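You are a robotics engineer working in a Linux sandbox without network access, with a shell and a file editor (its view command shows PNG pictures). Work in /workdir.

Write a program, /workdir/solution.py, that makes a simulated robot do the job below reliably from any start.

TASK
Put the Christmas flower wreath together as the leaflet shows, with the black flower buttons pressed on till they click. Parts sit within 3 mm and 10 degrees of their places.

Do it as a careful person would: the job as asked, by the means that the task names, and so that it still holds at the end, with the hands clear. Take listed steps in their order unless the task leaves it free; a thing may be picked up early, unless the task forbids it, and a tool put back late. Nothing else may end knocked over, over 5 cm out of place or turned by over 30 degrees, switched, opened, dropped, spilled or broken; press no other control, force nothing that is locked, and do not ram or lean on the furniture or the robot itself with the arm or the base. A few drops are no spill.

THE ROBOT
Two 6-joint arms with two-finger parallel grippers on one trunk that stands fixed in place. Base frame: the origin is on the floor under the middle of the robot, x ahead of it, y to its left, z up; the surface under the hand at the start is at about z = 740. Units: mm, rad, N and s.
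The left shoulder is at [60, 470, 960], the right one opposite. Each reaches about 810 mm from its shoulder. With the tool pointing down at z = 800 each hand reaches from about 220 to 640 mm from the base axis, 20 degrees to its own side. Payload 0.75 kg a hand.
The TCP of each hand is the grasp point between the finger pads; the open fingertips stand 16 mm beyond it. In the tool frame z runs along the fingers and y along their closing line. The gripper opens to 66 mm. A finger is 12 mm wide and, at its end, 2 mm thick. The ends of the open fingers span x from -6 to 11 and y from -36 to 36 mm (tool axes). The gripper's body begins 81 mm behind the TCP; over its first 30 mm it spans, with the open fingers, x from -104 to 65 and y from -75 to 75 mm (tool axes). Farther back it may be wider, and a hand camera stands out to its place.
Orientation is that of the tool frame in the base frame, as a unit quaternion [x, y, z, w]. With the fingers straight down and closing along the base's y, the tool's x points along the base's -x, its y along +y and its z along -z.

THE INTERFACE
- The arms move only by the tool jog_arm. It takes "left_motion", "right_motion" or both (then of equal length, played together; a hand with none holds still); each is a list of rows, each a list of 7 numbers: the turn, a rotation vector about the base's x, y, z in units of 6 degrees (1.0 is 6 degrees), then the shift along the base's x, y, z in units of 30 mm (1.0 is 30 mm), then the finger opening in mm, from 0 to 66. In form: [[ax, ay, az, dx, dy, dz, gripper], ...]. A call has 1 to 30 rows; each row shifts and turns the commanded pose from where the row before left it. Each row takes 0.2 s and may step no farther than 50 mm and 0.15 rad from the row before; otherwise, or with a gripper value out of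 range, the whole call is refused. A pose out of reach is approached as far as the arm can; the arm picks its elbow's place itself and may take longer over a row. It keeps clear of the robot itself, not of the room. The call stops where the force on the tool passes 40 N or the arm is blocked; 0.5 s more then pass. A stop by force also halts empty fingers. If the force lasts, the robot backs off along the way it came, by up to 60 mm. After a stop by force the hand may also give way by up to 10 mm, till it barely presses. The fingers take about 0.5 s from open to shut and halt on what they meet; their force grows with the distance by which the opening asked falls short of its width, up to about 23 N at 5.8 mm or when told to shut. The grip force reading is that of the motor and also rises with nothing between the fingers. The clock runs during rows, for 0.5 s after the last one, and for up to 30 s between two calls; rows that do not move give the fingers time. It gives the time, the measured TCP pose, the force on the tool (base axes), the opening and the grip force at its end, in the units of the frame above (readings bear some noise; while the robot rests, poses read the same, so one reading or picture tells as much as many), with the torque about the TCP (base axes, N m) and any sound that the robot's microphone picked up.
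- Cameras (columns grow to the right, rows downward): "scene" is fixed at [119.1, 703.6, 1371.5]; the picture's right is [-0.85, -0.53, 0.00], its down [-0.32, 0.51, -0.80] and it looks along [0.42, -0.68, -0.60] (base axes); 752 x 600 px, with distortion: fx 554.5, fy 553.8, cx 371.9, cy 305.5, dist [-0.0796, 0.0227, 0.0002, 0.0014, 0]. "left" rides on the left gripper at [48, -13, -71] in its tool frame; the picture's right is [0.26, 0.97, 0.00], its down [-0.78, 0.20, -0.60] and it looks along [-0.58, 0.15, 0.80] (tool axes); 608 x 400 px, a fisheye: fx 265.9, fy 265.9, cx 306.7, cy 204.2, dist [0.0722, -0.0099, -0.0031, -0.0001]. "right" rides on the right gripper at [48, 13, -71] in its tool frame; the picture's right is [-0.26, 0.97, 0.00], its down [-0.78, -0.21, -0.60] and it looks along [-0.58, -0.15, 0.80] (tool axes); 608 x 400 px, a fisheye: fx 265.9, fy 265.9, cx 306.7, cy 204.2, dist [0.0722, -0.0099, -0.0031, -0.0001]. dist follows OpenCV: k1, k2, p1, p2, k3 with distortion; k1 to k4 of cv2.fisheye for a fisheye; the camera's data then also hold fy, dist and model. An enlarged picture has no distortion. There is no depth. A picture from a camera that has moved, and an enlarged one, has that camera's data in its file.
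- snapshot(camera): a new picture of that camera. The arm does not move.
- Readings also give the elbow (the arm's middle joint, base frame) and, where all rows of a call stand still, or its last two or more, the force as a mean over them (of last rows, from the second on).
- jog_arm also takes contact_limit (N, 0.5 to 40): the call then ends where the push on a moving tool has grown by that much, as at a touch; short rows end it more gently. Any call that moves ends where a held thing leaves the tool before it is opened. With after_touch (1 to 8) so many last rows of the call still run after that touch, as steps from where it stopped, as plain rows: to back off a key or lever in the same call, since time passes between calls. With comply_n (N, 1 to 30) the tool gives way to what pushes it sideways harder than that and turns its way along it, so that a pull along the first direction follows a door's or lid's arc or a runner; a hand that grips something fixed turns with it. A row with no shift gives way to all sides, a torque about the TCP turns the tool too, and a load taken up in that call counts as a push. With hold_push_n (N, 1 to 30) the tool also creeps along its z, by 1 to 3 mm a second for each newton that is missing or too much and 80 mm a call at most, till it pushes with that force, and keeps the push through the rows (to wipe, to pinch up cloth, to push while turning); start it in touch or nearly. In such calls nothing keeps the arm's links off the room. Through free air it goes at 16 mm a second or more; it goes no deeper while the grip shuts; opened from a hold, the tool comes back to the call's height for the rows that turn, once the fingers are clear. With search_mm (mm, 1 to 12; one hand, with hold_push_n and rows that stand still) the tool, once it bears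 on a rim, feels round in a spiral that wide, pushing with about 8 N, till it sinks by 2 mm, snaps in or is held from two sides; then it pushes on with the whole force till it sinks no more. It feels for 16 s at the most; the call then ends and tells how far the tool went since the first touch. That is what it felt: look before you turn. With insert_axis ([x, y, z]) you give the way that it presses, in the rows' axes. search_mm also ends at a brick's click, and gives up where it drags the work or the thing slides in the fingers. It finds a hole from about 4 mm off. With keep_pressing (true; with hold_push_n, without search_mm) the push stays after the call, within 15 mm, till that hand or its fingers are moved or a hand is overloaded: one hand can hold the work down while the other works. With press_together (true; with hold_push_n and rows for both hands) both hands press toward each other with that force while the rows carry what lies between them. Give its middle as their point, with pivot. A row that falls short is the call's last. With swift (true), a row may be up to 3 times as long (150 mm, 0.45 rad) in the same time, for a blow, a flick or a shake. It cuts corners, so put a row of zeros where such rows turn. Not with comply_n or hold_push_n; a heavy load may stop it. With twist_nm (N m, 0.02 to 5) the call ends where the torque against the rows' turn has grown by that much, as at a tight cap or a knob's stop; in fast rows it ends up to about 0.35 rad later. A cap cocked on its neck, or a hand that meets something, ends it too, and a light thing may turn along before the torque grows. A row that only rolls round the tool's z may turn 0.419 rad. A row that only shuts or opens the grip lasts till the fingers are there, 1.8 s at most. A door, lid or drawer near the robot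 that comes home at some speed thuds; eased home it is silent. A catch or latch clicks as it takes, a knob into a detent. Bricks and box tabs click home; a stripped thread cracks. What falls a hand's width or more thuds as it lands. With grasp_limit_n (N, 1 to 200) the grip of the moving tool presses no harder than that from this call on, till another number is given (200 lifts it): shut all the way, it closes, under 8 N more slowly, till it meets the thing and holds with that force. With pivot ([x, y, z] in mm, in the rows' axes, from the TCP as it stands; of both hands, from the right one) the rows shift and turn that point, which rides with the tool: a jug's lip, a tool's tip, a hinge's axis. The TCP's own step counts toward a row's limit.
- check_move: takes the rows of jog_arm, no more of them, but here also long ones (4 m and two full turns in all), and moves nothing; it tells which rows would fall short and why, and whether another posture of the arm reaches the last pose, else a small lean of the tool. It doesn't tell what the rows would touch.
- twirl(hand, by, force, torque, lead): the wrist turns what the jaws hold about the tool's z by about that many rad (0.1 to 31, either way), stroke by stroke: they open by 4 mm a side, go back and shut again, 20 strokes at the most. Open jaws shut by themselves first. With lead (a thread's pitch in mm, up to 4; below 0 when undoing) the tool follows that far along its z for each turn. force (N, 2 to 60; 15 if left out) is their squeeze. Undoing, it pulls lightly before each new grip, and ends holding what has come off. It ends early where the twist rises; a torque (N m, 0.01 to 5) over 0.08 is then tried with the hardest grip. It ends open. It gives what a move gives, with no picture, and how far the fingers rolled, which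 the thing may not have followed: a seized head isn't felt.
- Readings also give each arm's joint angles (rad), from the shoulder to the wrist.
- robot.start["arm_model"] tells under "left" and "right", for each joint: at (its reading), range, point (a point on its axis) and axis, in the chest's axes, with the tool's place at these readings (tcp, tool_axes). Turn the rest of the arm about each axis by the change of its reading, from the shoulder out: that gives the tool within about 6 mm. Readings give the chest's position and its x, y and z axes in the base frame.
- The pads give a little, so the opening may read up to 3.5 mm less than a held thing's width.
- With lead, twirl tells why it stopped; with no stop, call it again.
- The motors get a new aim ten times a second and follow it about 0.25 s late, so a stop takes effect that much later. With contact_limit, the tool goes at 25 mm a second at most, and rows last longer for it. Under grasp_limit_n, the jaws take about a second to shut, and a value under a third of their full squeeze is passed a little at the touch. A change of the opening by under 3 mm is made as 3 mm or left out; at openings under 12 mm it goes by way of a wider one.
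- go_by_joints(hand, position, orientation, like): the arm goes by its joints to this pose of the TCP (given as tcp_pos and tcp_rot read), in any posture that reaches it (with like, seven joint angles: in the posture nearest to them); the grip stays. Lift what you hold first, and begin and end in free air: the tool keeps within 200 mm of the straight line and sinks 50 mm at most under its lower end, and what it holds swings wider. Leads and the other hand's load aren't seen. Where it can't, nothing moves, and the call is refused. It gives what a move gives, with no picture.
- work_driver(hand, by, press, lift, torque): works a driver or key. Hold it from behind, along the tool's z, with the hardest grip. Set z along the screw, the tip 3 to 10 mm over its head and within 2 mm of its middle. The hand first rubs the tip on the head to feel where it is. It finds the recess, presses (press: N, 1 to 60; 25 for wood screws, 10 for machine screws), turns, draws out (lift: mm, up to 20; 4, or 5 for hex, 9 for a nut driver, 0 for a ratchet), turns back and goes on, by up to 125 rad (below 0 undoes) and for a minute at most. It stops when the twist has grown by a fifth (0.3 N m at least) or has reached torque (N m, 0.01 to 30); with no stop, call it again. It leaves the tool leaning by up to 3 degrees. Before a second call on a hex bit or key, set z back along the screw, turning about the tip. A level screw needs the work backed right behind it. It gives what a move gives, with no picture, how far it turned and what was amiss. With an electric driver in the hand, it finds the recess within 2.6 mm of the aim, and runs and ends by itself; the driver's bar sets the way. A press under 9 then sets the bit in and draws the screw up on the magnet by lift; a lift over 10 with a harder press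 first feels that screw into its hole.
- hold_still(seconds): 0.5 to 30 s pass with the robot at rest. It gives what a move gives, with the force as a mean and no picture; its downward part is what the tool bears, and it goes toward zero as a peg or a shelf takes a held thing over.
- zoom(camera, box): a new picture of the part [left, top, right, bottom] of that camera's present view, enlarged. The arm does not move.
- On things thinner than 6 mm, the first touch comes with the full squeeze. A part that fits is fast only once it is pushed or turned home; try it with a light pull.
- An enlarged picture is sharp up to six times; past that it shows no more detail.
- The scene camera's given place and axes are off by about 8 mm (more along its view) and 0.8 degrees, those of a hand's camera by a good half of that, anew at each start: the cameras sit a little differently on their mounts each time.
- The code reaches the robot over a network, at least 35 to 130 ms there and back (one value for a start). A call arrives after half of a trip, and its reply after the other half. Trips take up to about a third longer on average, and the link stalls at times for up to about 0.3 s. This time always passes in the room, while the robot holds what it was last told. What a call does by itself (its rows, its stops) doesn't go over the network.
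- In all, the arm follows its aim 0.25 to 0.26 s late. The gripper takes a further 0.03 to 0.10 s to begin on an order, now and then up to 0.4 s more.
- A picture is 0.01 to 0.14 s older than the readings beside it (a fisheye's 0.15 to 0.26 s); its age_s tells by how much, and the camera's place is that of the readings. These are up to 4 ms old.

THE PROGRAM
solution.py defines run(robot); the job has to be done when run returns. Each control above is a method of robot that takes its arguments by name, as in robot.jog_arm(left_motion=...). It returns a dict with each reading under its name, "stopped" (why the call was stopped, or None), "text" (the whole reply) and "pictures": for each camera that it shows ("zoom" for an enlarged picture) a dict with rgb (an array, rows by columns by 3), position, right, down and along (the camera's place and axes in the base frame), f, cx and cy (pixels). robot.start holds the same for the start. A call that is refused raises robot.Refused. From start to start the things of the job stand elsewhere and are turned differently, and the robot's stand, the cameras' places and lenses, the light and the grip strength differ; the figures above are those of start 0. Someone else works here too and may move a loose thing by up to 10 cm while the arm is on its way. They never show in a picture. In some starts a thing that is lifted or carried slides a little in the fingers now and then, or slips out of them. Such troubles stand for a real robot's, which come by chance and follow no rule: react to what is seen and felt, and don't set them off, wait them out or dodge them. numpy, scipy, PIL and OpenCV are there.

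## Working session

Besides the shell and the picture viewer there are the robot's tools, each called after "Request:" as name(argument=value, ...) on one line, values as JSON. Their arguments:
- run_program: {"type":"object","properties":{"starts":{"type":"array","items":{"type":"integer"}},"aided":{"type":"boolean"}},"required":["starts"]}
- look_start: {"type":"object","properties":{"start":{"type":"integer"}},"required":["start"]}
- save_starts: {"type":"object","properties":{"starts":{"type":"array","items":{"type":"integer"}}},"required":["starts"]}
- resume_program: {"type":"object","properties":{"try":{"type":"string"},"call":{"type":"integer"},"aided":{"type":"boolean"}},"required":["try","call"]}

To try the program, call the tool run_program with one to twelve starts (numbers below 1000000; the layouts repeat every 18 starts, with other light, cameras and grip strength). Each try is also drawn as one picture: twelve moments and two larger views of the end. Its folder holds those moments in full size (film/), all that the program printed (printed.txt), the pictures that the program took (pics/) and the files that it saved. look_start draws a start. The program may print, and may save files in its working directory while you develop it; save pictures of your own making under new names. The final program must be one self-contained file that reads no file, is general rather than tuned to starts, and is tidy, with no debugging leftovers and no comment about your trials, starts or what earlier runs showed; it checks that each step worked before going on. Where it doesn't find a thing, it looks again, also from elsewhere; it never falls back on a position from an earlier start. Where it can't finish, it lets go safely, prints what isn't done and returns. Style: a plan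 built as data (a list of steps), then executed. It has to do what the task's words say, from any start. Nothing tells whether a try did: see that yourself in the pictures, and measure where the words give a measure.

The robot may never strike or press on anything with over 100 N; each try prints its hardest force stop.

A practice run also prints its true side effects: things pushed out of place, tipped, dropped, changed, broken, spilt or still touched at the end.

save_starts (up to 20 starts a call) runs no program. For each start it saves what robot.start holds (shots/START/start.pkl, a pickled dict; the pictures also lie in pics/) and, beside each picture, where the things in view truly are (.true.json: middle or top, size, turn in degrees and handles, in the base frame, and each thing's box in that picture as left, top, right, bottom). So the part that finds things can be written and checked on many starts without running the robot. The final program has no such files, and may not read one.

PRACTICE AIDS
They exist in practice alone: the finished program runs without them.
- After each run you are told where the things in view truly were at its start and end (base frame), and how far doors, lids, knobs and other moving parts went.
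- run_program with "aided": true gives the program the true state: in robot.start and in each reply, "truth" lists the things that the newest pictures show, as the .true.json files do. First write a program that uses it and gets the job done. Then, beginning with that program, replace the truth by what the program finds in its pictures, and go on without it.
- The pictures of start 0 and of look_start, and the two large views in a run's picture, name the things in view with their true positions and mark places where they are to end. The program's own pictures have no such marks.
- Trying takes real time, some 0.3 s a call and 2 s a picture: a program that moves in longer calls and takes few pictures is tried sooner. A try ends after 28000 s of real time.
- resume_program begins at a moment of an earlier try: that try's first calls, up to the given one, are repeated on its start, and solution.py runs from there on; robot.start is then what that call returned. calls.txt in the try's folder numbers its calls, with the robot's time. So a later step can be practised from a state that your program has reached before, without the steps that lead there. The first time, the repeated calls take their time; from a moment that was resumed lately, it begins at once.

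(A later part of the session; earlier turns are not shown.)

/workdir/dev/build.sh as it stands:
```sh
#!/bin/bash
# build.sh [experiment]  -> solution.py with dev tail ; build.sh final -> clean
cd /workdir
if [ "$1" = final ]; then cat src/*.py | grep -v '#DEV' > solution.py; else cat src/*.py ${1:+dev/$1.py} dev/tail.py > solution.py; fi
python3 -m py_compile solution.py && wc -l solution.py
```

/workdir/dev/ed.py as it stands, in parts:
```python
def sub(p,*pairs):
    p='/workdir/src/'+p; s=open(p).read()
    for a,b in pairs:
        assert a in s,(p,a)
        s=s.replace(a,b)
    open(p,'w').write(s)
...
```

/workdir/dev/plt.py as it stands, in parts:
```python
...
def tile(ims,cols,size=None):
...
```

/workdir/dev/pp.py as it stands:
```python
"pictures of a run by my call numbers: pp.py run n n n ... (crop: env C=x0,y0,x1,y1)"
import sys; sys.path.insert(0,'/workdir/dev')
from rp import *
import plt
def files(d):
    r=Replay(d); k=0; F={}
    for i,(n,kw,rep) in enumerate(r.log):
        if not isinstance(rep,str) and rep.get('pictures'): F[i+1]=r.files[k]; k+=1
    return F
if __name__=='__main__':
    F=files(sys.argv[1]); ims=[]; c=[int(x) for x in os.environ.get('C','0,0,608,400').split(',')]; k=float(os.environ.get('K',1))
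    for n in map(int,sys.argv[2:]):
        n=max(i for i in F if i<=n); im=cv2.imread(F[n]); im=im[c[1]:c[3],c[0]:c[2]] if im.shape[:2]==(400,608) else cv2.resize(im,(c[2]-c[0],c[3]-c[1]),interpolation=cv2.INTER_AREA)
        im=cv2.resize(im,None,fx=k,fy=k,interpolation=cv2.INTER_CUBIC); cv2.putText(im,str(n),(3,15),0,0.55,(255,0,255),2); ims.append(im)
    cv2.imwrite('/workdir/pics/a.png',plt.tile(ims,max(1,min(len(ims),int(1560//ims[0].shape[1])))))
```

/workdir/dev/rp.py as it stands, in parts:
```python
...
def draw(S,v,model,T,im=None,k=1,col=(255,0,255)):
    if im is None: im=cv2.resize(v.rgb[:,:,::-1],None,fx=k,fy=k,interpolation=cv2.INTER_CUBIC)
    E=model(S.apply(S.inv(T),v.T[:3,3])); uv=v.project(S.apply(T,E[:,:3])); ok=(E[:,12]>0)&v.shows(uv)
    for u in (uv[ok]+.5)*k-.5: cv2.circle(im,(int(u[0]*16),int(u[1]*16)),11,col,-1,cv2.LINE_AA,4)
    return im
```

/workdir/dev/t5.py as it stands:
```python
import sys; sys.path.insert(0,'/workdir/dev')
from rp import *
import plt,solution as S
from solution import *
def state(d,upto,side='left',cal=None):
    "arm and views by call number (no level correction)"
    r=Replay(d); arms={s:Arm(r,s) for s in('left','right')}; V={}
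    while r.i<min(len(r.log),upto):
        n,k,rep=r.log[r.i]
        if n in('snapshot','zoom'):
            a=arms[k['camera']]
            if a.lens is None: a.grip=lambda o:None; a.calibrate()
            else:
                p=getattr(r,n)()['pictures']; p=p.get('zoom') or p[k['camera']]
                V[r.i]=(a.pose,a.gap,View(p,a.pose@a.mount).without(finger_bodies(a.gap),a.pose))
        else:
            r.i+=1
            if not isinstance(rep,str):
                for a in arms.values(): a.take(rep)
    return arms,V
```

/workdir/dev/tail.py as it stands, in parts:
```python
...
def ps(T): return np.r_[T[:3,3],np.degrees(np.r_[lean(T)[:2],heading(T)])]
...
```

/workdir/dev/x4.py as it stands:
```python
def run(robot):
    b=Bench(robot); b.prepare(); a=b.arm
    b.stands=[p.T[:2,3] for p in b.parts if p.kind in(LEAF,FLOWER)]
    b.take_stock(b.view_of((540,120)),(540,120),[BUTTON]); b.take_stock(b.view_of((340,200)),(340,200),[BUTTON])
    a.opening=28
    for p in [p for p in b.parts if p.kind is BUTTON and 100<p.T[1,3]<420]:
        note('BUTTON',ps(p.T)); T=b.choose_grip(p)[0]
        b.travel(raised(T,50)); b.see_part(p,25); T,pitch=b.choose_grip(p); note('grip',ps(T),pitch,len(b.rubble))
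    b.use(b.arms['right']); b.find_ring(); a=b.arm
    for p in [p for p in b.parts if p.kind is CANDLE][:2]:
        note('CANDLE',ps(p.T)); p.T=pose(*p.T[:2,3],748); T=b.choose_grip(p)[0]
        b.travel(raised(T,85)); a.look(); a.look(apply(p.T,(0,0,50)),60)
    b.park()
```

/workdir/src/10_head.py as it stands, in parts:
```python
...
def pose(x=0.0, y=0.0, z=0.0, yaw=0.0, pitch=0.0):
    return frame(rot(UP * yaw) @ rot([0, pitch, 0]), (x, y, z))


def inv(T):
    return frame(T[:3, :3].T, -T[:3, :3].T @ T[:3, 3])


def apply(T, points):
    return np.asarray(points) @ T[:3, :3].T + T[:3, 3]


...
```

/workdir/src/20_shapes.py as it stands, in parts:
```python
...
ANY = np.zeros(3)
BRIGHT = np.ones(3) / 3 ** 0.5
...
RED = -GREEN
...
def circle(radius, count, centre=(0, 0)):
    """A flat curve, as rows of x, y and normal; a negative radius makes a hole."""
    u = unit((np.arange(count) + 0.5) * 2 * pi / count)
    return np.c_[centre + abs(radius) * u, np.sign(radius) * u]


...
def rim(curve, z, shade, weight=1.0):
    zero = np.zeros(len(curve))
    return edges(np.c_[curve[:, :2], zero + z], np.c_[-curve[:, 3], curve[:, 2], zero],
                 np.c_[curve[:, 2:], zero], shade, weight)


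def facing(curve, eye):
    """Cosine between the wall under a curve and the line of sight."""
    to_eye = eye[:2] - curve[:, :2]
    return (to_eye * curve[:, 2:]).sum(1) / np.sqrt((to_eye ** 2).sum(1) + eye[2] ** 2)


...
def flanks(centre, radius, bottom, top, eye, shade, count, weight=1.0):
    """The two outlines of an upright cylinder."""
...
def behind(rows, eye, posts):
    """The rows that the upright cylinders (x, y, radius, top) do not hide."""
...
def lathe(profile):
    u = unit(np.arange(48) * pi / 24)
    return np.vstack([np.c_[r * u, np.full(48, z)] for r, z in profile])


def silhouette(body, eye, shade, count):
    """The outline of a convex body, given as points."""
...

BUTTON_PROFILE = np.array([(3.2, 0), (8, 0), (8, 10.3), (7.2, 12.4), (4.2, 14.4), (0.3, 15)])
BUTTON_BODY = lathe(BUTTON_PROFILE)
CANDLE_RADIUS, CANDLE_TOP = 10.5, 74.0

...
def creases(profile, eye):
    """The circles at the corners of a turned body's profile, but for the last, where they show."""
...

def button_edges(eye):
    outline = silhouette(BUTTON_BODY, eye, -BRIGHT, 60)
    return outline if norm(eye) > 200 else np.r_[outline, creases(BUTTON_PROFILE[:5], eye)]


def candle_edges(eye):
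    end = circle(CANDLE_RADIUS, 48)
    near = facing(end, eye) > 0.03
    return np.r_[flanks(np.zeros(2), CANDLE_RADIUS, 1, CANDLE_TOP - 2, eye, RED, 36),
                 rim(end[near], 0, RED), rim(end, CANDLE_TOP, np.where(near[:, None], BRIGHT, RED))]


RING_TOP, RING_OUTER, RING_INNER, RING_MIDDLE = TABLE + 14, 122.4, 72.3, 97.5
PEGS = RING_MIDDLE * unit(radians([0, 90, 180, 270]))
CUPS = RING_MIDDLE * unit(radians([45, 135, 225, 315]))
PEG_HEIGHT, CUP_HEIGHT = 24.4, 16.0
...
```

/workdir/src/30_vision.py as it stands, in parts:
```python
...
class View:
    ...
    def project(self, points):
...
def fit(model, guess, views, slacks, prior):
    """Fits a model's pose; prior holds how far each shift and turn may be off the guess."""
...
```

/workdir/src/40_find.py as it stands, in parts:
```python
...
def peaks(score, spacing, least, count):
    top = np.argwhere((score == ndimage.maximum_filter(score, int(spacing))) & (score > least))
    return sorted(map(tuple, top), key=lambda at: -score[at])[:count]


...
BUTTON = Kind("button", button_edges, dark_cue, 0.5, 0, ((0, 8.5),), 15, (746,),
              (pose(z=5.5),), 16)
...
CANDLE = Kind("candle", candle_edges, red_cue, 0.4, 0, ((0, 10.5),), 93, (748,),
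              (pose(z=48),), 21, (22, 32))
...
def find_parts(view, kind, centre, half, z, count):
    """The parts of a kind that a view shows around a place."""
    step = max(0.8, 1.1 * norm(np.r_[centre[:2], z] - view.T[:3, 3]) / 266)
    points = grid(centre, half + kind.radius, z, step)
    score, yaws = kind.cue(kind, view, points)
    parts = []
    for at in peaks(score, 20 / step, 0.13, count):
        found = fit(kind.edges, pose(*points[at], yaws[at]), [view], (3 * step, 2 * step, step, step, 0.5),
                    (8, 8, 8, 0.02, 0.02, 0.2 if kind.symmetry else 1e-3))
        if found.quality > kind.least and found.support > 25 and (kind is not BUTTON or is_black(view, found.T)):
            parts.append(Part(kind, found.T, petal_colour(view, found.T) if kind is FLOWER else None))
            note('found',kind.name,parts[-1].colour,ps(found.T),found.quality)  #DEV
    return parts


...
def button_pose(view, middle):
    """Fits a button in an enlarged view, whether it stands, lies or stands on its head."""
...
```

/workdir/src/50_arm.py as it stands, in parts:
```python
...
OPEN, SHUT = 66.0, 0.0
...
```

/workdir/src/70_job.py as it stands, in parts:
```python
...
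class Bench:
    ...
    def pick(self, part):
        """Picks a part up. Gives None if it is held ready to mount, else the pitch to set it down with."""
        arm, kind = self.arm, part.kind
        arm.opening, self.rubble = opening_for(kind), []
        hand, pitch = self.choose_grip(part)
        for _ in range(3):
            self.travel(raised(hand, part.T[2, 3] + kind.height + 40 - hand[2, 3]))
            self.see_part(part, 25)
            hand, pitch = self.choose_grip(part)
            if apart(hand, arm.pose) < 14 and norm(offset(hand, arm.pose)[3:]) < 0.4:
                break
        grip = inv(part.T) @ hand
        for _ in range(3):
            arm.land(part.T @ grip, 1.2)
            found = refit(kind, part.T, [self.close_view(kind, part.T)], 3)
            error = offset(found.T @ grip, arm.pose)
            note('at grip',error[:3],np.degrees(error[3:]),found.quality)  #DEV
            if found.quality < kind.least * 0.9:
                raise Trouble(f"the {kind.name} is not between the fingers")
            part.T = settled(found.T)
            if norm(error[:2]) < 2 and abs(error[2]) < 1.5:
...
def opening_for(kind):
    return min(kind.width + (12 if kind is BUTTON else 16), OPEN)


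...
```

View /workdir/pics/a.png

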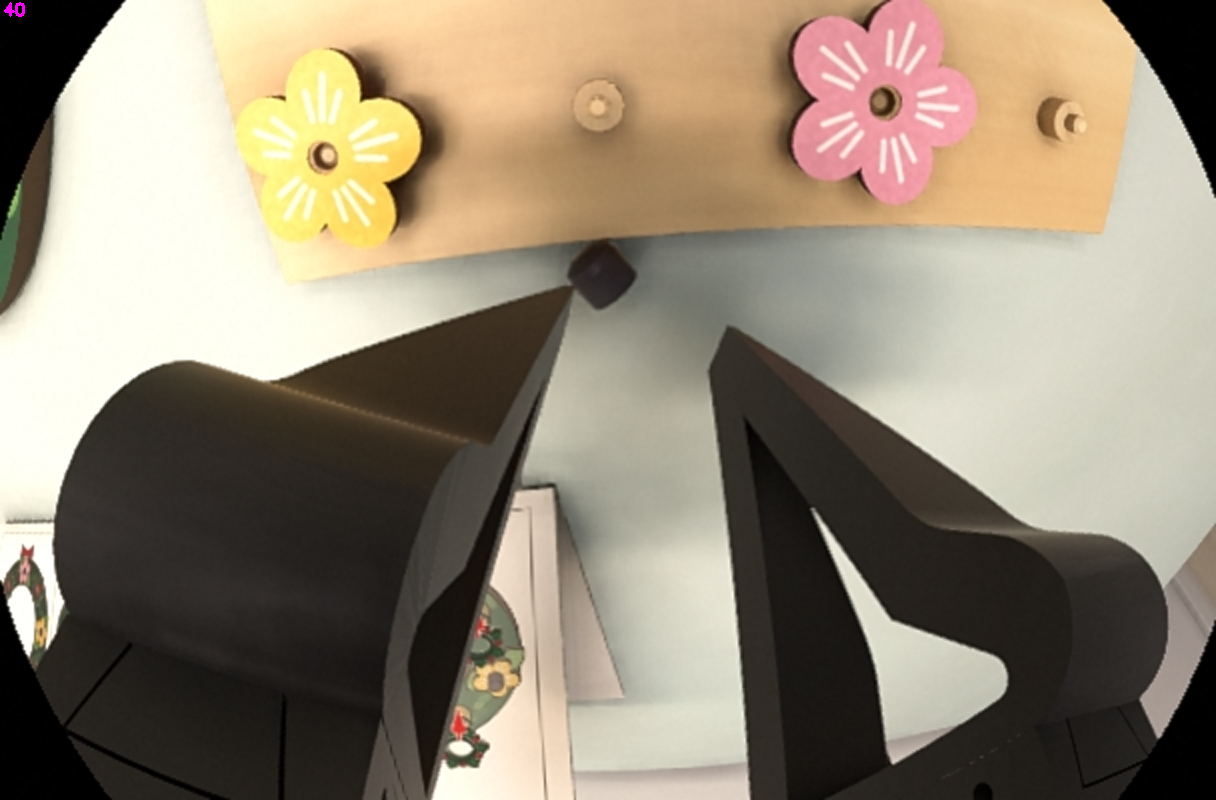

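```bash
cd /workdir && cat dev/ed.py && python3 - <<'EOF'
import sys; sys.path.insert(0,'dev')
from ed import *
sub('20_shapes',
('''def button_edges(eye):
    outline = silhouette(BUTTON_BODY, eye, -BRIGHT, 60)
    return outline if norm(eye) > 200 else np.r_[outline, creases(BUTTON_PROFILE[:5], eye)]
''','''def button_outline(eye):
    return silhouette(BUTTON_BODY, eye, -BRIGHT, 60)


def button_edges(eye):
    return np.r_[button_outline(eye), creases(BUTTON_PROFILE[:5], eye)]
'''))
sub('40_find',
('''    parts = []
    for at in peaks(score, 20 / step, 0.13, count):
        found = fit(kind.edges, pose(*points[at], yaws[at]), [view], (3 * step, 2 * step, step, step, 0.5),
''','''    model, slack = (button_outline, 1.3) if kind is BUTTON else (kind.edges, 0.5)
    parts = []
    for at in peaks(score, 20 / step, 0.13, count):
        found = fit(model, pose(*points[at], yaws[at]), [view], (3 * step, 2 * step, step, step, slack),
'''))
sub('70_job',
('''        arm.opening, self.rubble = opening_for(kind), []
''','''        arm.opening, self.rubble = OPEN, []
'''),
('''        grip = inv(part.T) @ hand
''','''        grip, arm.opening = inv(part.T) @ hand, opening_for(kind)
'''))
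EOF
sed -i 's/a.opening=28/a.opening=66/' dev/x4.py; dev/build.sh x4
```

```text
def sub(p,*pairs):
    p='/workdir/src/'+p; s=open(p).read()
    for a,b in pairs:
        assert a in s,(p,a)
        s=s.replace(a,b)
    open(p,'w').write(s)
def between(p,a,b,new):
    p='/workdir/src/'+p; s=open(p).read(); i=s.index(a); j=s.index(b,i) if b else len(s); open(p,'w').write(s[:i]+new+s[j:])
1753 solution.pyTraceback (most recent call last):
  File "<stdin>", line 3, in <module>
  File "/workdir/dev/ed.py", line 2, in sub
    p='/workdir/src/'+p; s=open(p).read()
                           ~~~~^^^
FileNotFoundError: [Errno 2] No such file or directory: '/workdir/src/20_shapes'
```

```bash
cd /workdir && cat > dev/ed.py <<'EOF'
def path(p): return '/workdir/src/'+p+('' if p.endswith('.py') else '.py')
def sub(p,*pairs):
    p=path(p); s=open(p).read()
    for a,b in pairs:
        assert s.count(a)==1,(p,s.count(a),a)
        s=s.replace(a,b)
    open(p,'w').write(s)
def between(p,a,b,new):
    p=path(p); s=open(p).read(); i=s.index(a); j=s.index(b,i) if b else len(s); open(p,'w').write(s[:i]+new+s[j:])
EOF
python3 - <<'EOF'
import sys; sys.path.insert(0,'dev')
from ed import *
sub('20_shapes',
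('''def button_edges(eye):
    outline = silhouette(BUTTON_BODY, eye, -BRIGHT, 60)
    return outline if norm(eye) > 200 else np.r_[outline, creases(BUTTON_PROFILE[:5], eye)]
''','''def button_outline(eye):
    return silhouette(BUTTON_BODY, eye, -BRIGHT, 60)


def button_edges(eye):
    return np.r_[button_outline(eye), creases(BUTTON_PROFILE[:5], eye)]
'''))
sub('40_find',
('''    parts = []
    for at in peaks(score, 20 / step, 0.13, count):
        found = fit(kind.edges, pose(*points[at], yaws[at]), [view], (3 * step, 2 * step, step, step, 0.5),
''','''    model, slack = (button_outline, 1.3) if kind is BUTTON else (kind.edges, 0.5)
    parts = []
    for at in peaks(score, 20 / step, 0.13, count):
        found = fit(model, pose(*points[at], yaws[at]), [view], (3 * step, 2 * step, step, step, slack),
'''))
sub('70_job',
('''        arm.opening, self.rubble = opening_for(kind), []
''','''        arm.opening, self.rubble = OPEN, []
'''),
('''        grip = inv(part.T) @ hand
''','''        grip, arm.opening = inv(part.T) @ hand, opening_for(kind)
'''))
EOF
dev/build.sh x4
```

```text
1757 solution.py
```

Request:
run_program(starts=[15])

```text
start 15: the program ran to its end; ended at 89 s after 54 calls; force stops 0; side effects: none; picture: runs/025_start15/film.png
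truly, at the start (base frame, mm): wreath ring middle [438.0, 117.0, 759.0], turned -177.0 degrees; wooden leaf pair middle [358.0, 517.0, 760.0], turned -178.0 degrees; pink wooden flower middle [530.0, 461.0, 760.0], turned 92.0 degrees; holly collar middle [358.0, -123.0, 761.0], turned 109.0 degrees; red battery candle middle [537.0, -122.0, 794.0], turned 79.0 degrees; wooden leaf pair middle [361.0, 453.0, 760.0], turned -178.0 degrees; orange wooden flower middle [451.0, 522.0, 760.0], turned 117.0 degrees; holly collar middle [340.0, -221.0, 761.0], turned 109.0 degrees; red battery candle middle [526.0, -177.0, 794.0], turned 79.0 degrees; wooden leaf pair middle [363.0, 389.0, 760.0], turned -178.0 degrees; teal wooden flower middle [456.0, 394.0, 760.0], turned 142.0 degrees; holly collar middle [447.0, -140.0, 761.0], turned 109.0 degrees; red battery candle middle [516.0, -232.0, 794.0], turned 79.0 degrees; wooden leaf pair middle [365.0, 325.0, 760.0], turned -178.0 degrees; yellow wooden flower middle [534.0, 332.0, 760.0], turned 167.0 degrees; holly collar middle [428.0, -238.0, 761.0], turned 109.0 degrees
truly, at the end (base frame, mm): wreath ring middle [438.0, 117.0, 759.0], turned -177.0 degrees; wooden leaf pair middle [358.0, 517.0, 760.0], turned -178.0 degrees; pink wooden flower middle [530.0, 461.0, 760.0], turned 92.0 degrees; holly collar middle [358.0, -123.0, 761.0], turned 109.0 degrees; red battery candle middle [537.0, -122.0, 794.0], turned 79.0 degrees; wooden leaf pair middle [361.0, 453.0, 760.0], turned -178.0 degrees; orange wooden flower middle [451.0, 522.0, 760.0], turned 117.0 degrees; holly collar middle [340.0, -221.0, 761.0], turned 109.0 degrees; red battery candle middle [526.0, -177.0, 794.0], turned 79.0 degrees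; wooden leaf pair middle [363.0, 389.0, 760.0], turned -178.0 degrees; teal wooden flower middle [456.0, 394.0, 760.0], turned 142.0 degrees; holly collar middle [447.0, -140.0, 761.0], turned 109.0 degrees; red battery candle middle [516.0, -232.0, 794.0], turned 79.0 degrees; wooden leaf pair middle [365.0, 325.0, 760.0], turned -178.0 degrees; yellow wooden flower middle [534.0, 332.0, 760.0], turned 167.0 degrees; holly collar middle [428.0, -238.0, 761.0], turned 109.0 degrees
```

```bash
cd /workdir && sed -n '/BUTTON/,$p' runs/025_start15/notes.txt; cat runs/025_start15/calls.txt | tail -18 | cut -c1-100; python3 dev/pp.py 025_start15 40 41 43 44 49 50 52 53
```

```text
[38 60] BUTTON [569.63 400.9  744.91   0.     0.01  -0.  ]
[38 60] pose cost 0.13 20
[40 65] found button None [577.26 393.82 742.02  -0.    -0.06  -0.  ] 0.77
[41 65] ways [0.22 0.19 0.18 0.31 0.15 0.19 0.35 0.31 0.12 0.51 0.51 0.14 0.3  0.3 ]
[41 65] see [ 582.86  397.69  747.75   56.27  -70.19 -141.27] 0.51 [0.24 0.06 0.52 0.01 0.01 0.01]
[41 65] pose cost 13.90 1
[41 65] grip [579.24 394.79 745.66  20.64 -25.75  38.72] 1.10 43
[41 65] BUTTON [280.14 289.62 736.4    0.24   0.12   0.  ]
[41 65] pose cost 0.13 20
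[43 69] found button None [286.33 290.82 737.68   0.04   0.02  -0.  ] 0.97
[44 69] ways [0.68 0.55 0.26 0.19 0.23 0.24 0.22 0.22 0.22 0.16 0.23 0.19 0.25 0.28]
[44 69] see [286.08 291.2  739.65   0.33  -0.59  -0.  ] 0.68 [0.12 0.06 0.4  0.01 0.01 0.  ]
[44 69] pose cost 0.12 20
[44 69] grip [286.08 291.2  745.15   0.     0.   -45.  ] None 45
[47 78] ring [439.35 108.86 755.66   0.24   0.15  93.51] q 0.69 457 marks 143 290 [0.15 0.18 0.29 0.25 0.24 0.2 ]
[47 78] CANDLE [ 540.26 -120.62  744.84    0.01    0.14   -0.  ]
[47 78] pose cost 2.93 20
[50 82] CANDLE [ 530.21 -173.89  742.87    0.11    0.36   -0.  ]
[50 82] pose cost 2.53 27
[54 89] cpu 6.75
37 60.4 s jog_arm
38 60.4 s snapshot
39 64.9 s jog_arm
40 65.0 s snapshot
41 65.1 s zoom
42 69.2 s jog_arm
43 69.2 s snapshot
44 69.3 s zoom
45 73.1 s jog_arm
46 78.4 s jog_arm
47 78.4 s snapshot
48 81.8 s jog_arm
49 81.9 s snapshot
50 82.0 s zoom
51 84.7 s jog_arm
52 84.7 s snapshot
53 84.8 s zoom
54 89.2 s jog_arm
```

View /workdir/pics/a.png

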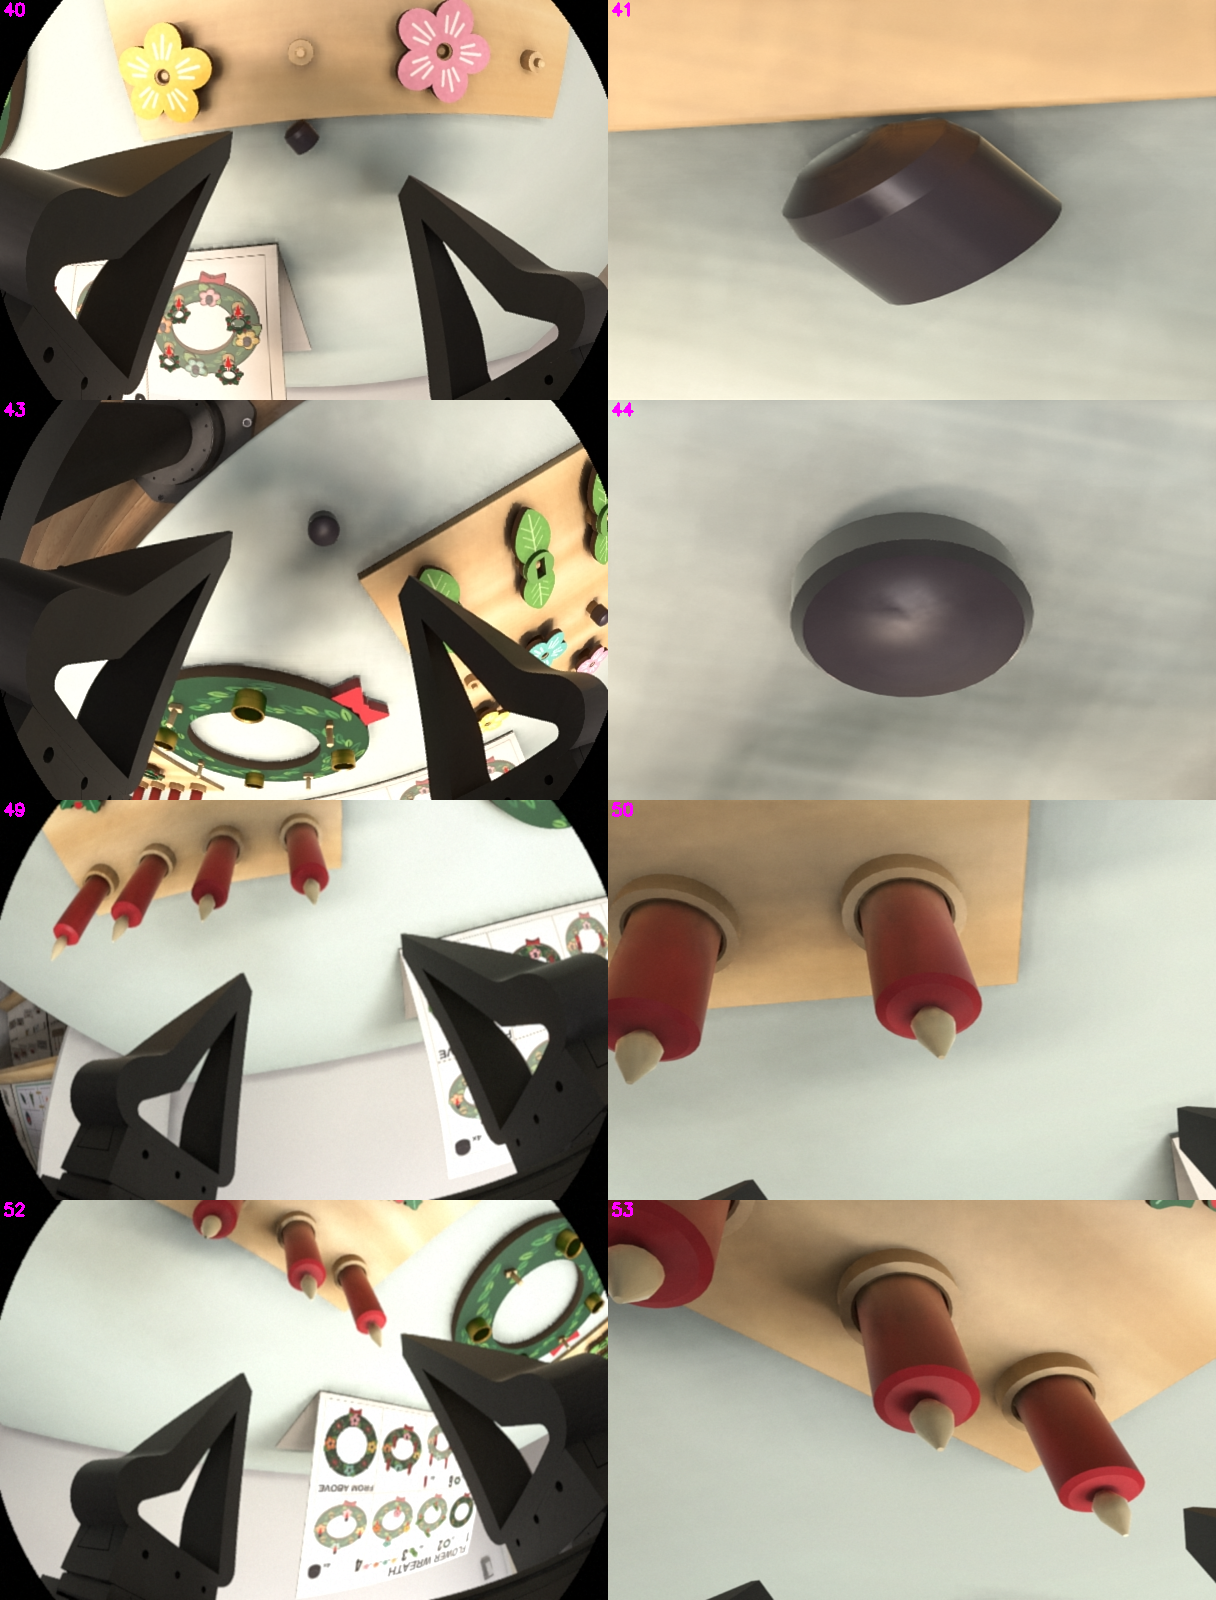

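```bash
cd /workdir/dev && cat > t6.py <<'EOF'
from t5 import *
arms,V=state('025_start15',60)
ims=[]
for n,mid in((41,(577.3,393.8,749)),(44,(286,291,746))):
    v=V[n][2]; print(v.rgb.shape,v.f)
    ax=v.T[:3,3]; 
    # start from the ray through the picture's middle
    d=v.T[:3,:3]@np.r_[(np.array(v.rgb.shape[1::-1])/2-v.centre)/v.f,1]; m=ax+d*(748-ax[2])/d[2]
    S.ECHO=True
    f=button_pose(v,m); print(ps(f.T),f.quality)
    im=np.clip(255*(v.rgb[:,:,::-1]/255.)**0.55,0,255).astype(np.uint8)
    ims+= [im.copy(),draw(S,v,button_edges,f.T,im=im.copy())]
cv2.imwrite('/workdir/pics/a.png',plt.tile(ims,2))
EOF
python3 t6.py
```

```text
(608, 608, 3) 2063.6
ways [0.2  0.16 0.22 0.21 0.16 0.19 0.34 0.34 0.16 0.5  0.51 0.16 0.31 0.3 ]
[ 582.02179597  395.1361664   746.12878021   57.50394898  -69.2342134
 -140.31623083] 0.5145405379647704
(608, 608, 3) 1937.0
ways [0.82 0.66 0.24 0.26 0.22 0.22 0.24 0.22 0.25 0.17 0.23 0.26 0.18 0.17]
[ 2.83366493e+02  2.89820271e+02  7.39599549e+02 -9.03244699e-01
  4.29447021e-02 -4.02272700e-06] 0.8163519174814471
```

View /workdir/pics/a.png

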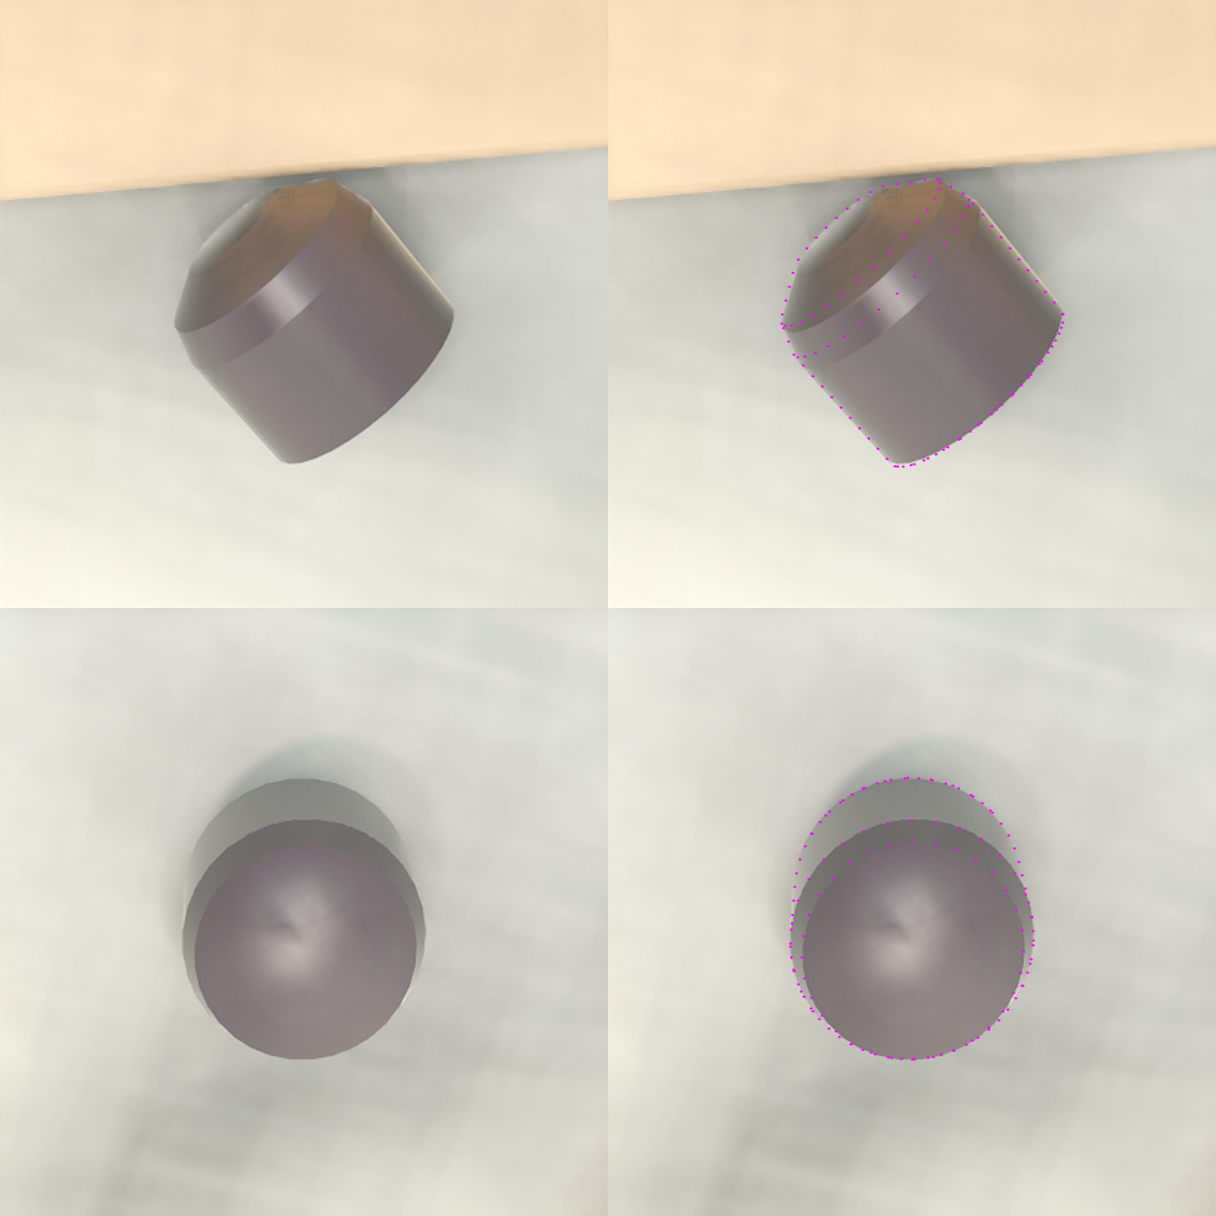

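```bash
cd /workdir/dev && cat > t7.py <<'EOF'
from t5 import *
from scipy.optimize import minimize
arms,V=state('025_start15',60)
data=[]
for n in(41,44):
    v=V[n][2]; ax=v.T[:3,3]
    d=v.T[:3,:3]@np.r_[(np.array(v.rgb.shape[1::-1])/2-v.centre)/v.f,1]; m=ax+d*(748-ax[2])/d[2]
    data.append([v,button_pose(v,m).T])
def setp(p):
    S.BUTTON_PROFILE=np.array([(3.2,0),(8,0),(8,p[0]),(p[1],p[2]),(4.2,p[3]),(0.3,p[4])]); S.BUTTON_BODY=lathe(S.BUTTON_PROFILE)
def score(p,show=False):
    setp(p); q=[]
    for d in data:
        f=fit(S.button_edges,d[1],[d[0]],(0.4,0.3,0.2,0.15,0.1,0.08),(3,3,3,0.03,0.03,0.1)); q.append(f.quality)
        if show: print(ps(f.T),f.quality); d[1]=f.T
    return -sum(q)
p=np.array([10.3,7.2,12.4,14.4,15]); best=score(p,True)
for st in(0.3,0.15,0.07):
  for it in range(3):
    for i in range(5):
        for s in(st,-st):
            q=p.copy(); q[i]+=s; c=score(q)
            if c<best: best,p=c,q
print(p,best); score(p,True)
ims=[]
for v,T in data:
    im=np.clip(255*(v.rgb[:,:,::-1]/255.)**0.55,0,255).astype(np.uint8)
    ims+= [draw(S,v,S.button_edges,T,im=im.copy())[130:490,130:490]]
for n in(50,53): ims.append(cv2.resize(V[n][2].rgb[:,:,::-1],(720,720)))
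ims[:2]=[cv2.resize(i,(720,720)) for i in ims[:2]]
cv2.imwrite('/workdir/pics/a.png',plt.tile(ims,2))
EOF
python3 t7.py
```

```text
[ 582.21820077  395.2015125   746.06436686   58.41332501  -69.90395117
 -140.46239732] 0.35753219113956014
[ 2.83234200e+02  2.89749656e+02  7.39930371e+02 -1.69830390e+00
  1.90466585e-01  1.17299190e+00] 0.7334314825015749
[ 9.47  7.2  12.1  15.   15.07] -1.347246759703778
[ 581.6730555   394.9452298   746.5011455    55.37214349  -68.46934622
 -141.49765528] 0.5116053364123075
[ 2.83201625e+02  2.89759461e+02  7.39939931e+02 -1.30845849e+00
  1.17694765e+00 -3.15911526e-01] 0.8356414232914705
```

View /workdir/pics/a.png

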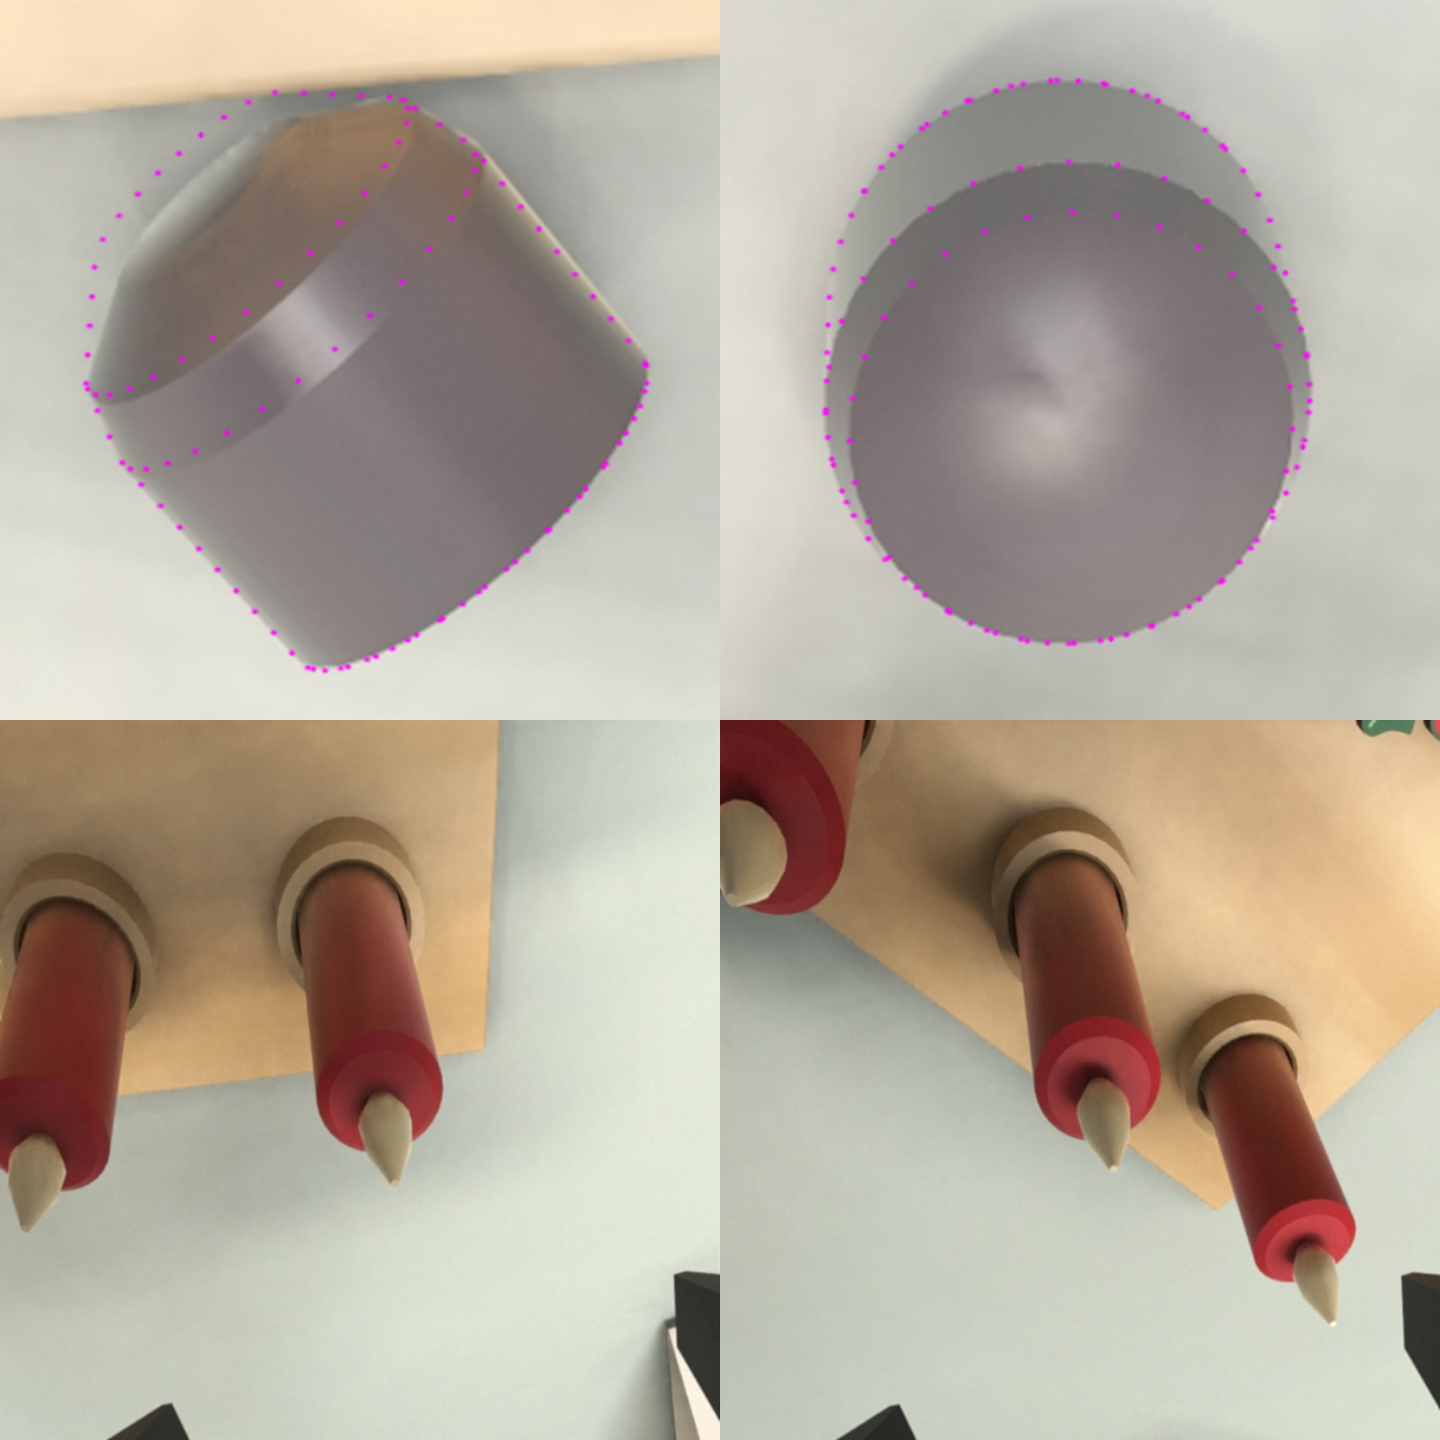

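```bash
cd /workdir/dev && python3 - <<'EOF'
from ed import *
sub('20_shapes',('(8, 10.3), (7.2, 12.4), (4.2, 14.4), (0.3, 15)','(8, 9.6), (7.2, 12.2), (4.1, 14.2), (0.3, 14.7)'))
EOF
./build.sh x4; cat > t8.py <<'EOF'
from t5 import *
arms,V=state('025_start15',60)
def mk(p):
    h1,r2,h2,ro,ri,hh=p
    def model(eye):
        end=circle(10.5,48); near=facing(end,eye)>0.03
        o=circle(ro,48); i=circle(-ri,48)
        hold=np.r_[rim(o,hh,ANY),rim(i,hh,ANY),rim(o[facing(o,eye)>0.1],0,ANY)]
        return np.r_[flanks(np.zeros(2),10.5,hh+3,h1-2,eye,RED,30),rim(end,h1,ANY),rim(circle(r2,40),h2,ANY),behind(hold,eye,[(0,0,10.7,h1)])]
    return model
p=np.array([71,8.3,73,14.5,11.7,10.])
data=[]
for n,c in((50,(540.3,-120.6)),(53,(530,-174)),(53,(540,-120))):
    v=V[n][2]; w=V[n-1][2]
    best=max((fit(mk(p),pose(c[0]+dx,c[1]+dy,748+dz),[w],(4,3,2,1.2,0.7),(8,8,8,.03,.03,1e-3)) for dx in(-8,0,8) for dy in(-8,0,8) for dz in(-8,0,8)),key=lambda f:f.quality)
    f=fit(mk(p),best.T,[v],(1.5,1,.7,.5,.3),(5,5,5,.04,.04,1e-3)); print(ps(f.T),f.quality); data.append([v,f.T])
def score(p,sl,keep=False):
    q=[]
    for d in data:
        f=fit(mk(p),d[1],[d[0]],(sl*2,sl*1.4,sl,sl),(3,3,3,0.03,0.03,1e-3)); q.append(f.quality)
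        if keep: d[1]=f.T
    return -sum(q)
for st,sl in((1,.5),(.5,.3),(.25,.2),(.12,.13)):
  best=score(p,sl,True)
  for it in range(4):
    for e in list(np.eye(6))+[np.array([1,0,1,0,0,0]),np.array([2,0,2,0,0,1])]:
        for s in(st,-st):
            q=p+s*e*[1,.4,1,.4,.4,1]; c=score(q,sl)
            if c<best: best,p=c,q; score(p,sl,True)
  print(p,best)
for d in data: print(ps(d[1]))
cv2.imwrite('/workdir/pics/a.png',plt.tile([draw(S,data[0][0],mk(p),data[0][1]),draw(S,data[2][0],mk(p),data[2][1],im=draw(S,data[1][0],mk(p),data[1][1]))],2))
for (v,T),uv in zip(data,((333,392),(332,381),(517,510))):
    zs=np.arange(80,100,.1); d=norm(v.project(apply(T,np.c_[0*zs,0*zs,zs]))-uv,axis=1); print('tip',zs[d.argmin()],d.min())
EOF
python3 t8.py
```

```text
1757 solution.py
[ 5.41374680e+02 -1.23849873e+02  7.46318740e+02 -1.53390196e+00
 -1.69127363e+00 -2.03419928e-02] 0.4348968058211118
[ 5.28204046e+02 -1.80715843e+02  7.44649025e+02 -1.67878925e+00
 -1.20334658e+00 -4.36043975e-03] 0.5357443851566062
[ 5.38576465e+02 -1.24082332e+02  7.41382817e+02 -1.40881490e+00
 -1.22045406e+00 -7.10013692e-03] 0.5187299405871193
[75.   8.7 78.  15.3 12.5 14. ] -2.0924975880296284
[74.   8.5 76.  15.3 12.5 13.5] -1.9936123466857731
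[73.75  8.5  75.75 15.3  12.5  13.5 ] -1.9554947030233438
[72.91   8.452 75.03  15.252 12.404 13.14 ] -1.995060250808518
[ 5.42098233e+02 -1.24093386e+02  7.44133231e+02 -1.67488831e+00
 -2.06139373e+00 -2.35445351e-02]
[ 5.28859784e+02 -1.80450225e+02  7.42315190e+02 -1.59117970e+00
 -1.51341080e+00 -9.32250693e-03]
[ 5.38925033e+02 -1.23968073e+02  7.39448954e+02 -1.33290232e+00
 -1.46020533e+00 -8.45874680e-03]
tip 96.89999999999904 0.24825822974174783
tip 97.19999999999902 0.6640203989431481
tip 96.79999999999905 0.8647906499299819
```

View /workdir/pics/a.png

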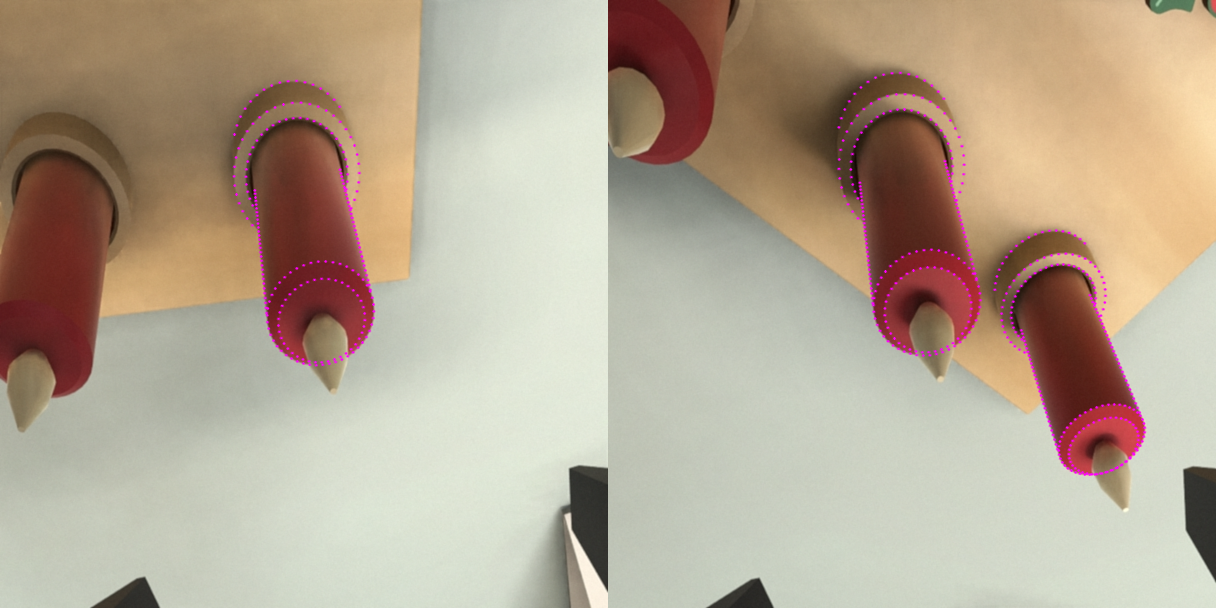

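```bash
cd /workdir/dev && python3 - <<'EOF'
from ed import *
sub('20_shapes',('CANDLE_RADIUS, CANDLE_TOP = 10.5, 74.0','CANDLE_RADIUS, CANDLE_TOP = 10.4, 70.0'))
between('20_shapes','def candle_edges','RING_TOP, RING_OUTER','''def candle_edges(eye):
    end = circle(CANDLE_RADIUS, 48)
    near = facing(end, eye) > 0.03
    top = np.r_[rim(end, CANDLE_TOP, np.where(near[:, None], ANY, RED), np.where(near, 0.5, 1)),
                rim(circle(8.35, 32), CANDLE_TOP + 2, ANY, 0.4 * (norm(eye) < 200))]
    return np.r_[flanks(np.zeros(2), CANDLE_RADIUS, 1, CANDLE_TOP - 2, eye, RED, 36),
                 rim(end[near], 0, RED), behind(top, eye, [(0, 0, 4.8, 88)])]


''')
EOF
./build.sh x4; cat > t9.py <<'EOF'
from t5 import *
S.ECHO=True
arms,V=state('025_start15',60); print(V.keys())
ims=[]
for n in(21,23,47,49,52):
    if n not in V: continue
    v=V[n][2]; print(n); im=v.rgb[:,:,::-1].copy()
    for p in find_parts(v,CANDLE,(480,-230),260,748,8): draw(S,v,candle_edges,p.T,im=im)
    ims.append(im)
cv2.imwrite('/workdir/pics/a.png',plt.tile(ims,2))
EOF
python3 t9.py; grep -n "candle" ../runs/025_start15/notes.txt
```

```text
1759 solution.py
dict_keys([13, 15, 17, 19, 21, 23, 26, 28, 30, 32, 34, 36, 38, 40, 41, 43, 44, 47, 49, 50, 52, 53])
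21
found candle None [ 540.42 -132.48  743.73   -0.94   -0.74    0.  ] 0.56
found candle None [ 531.77 -186.43  742.94   -1.25   -0.79   -0.  ] 0.51
found candle None [ 521.76 -243.19  744.66   -2.2    -0.64    0.  ] 0.49
found candle None [ 511.42 -298.68  744.37   -1.77    0.28   -0.  ] 0.48
23
found candle None [ 532.4  -184.06  742.33   -0.59   -1.26   -0.  ] 0.56
found candle None [ 510.06 -297.45  743.14   -1.64    0.02   -0.  ] 0.55
found candle None [ 522.26 -241.02  742.03   -1.68   -1.28    0.  ] 0.60
47
found candle None [ 545.64 -187.54  742.57   -0.55    0.29    0.  ] 0.56
found candle None [ 552.98 -128.46  743.74   -0.89    0.08    0.  ] 0.58
49
found candle None [ 512.81 -296.94  745.18   -0.     -0.37   -0.  ] 0.52
found candle None [ 531.5  -180.64  744.18   -0.6     0.62    0.  ] 0.41
52
found candle None [ 539.5  -122.3   740.29   -0.71   -1.21   -0.  ] 0.58
found candle None [ 528.86 -179.87  744.28   -1.16   -1.29   -0.  ] 0.42
8:[21 33] found candle None [ 540.26 -120.62  744.84    0.01    0.14   -0.  ] 0.51
9:[21 33] found candle None [ 531.67 -175.35  742.32    0.09   -0.1    -0.  ] 0.49
10:[21 33] found candle None [ 520.62 -232.89  743.64   -0.35   -0.08   -0.  ] 0.44
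11:[21 33] found candle None [ 511.37 -289.39  741.11   -0.12   -0.12   -0.  ] 0.46
15:[23 36] found candle None [ 530.21 -173.89  742.87    0.11    0.36   -0.  ] 0.47
16:[23 36] found candle None [ 509.2  -288.03  742.73   -0.15   -0.56   -0.  ] 0.50
17:[23 36] found candle None [ 519.82 -231.12  742.09    0.     -0.2    -0.  ] 0.50
```

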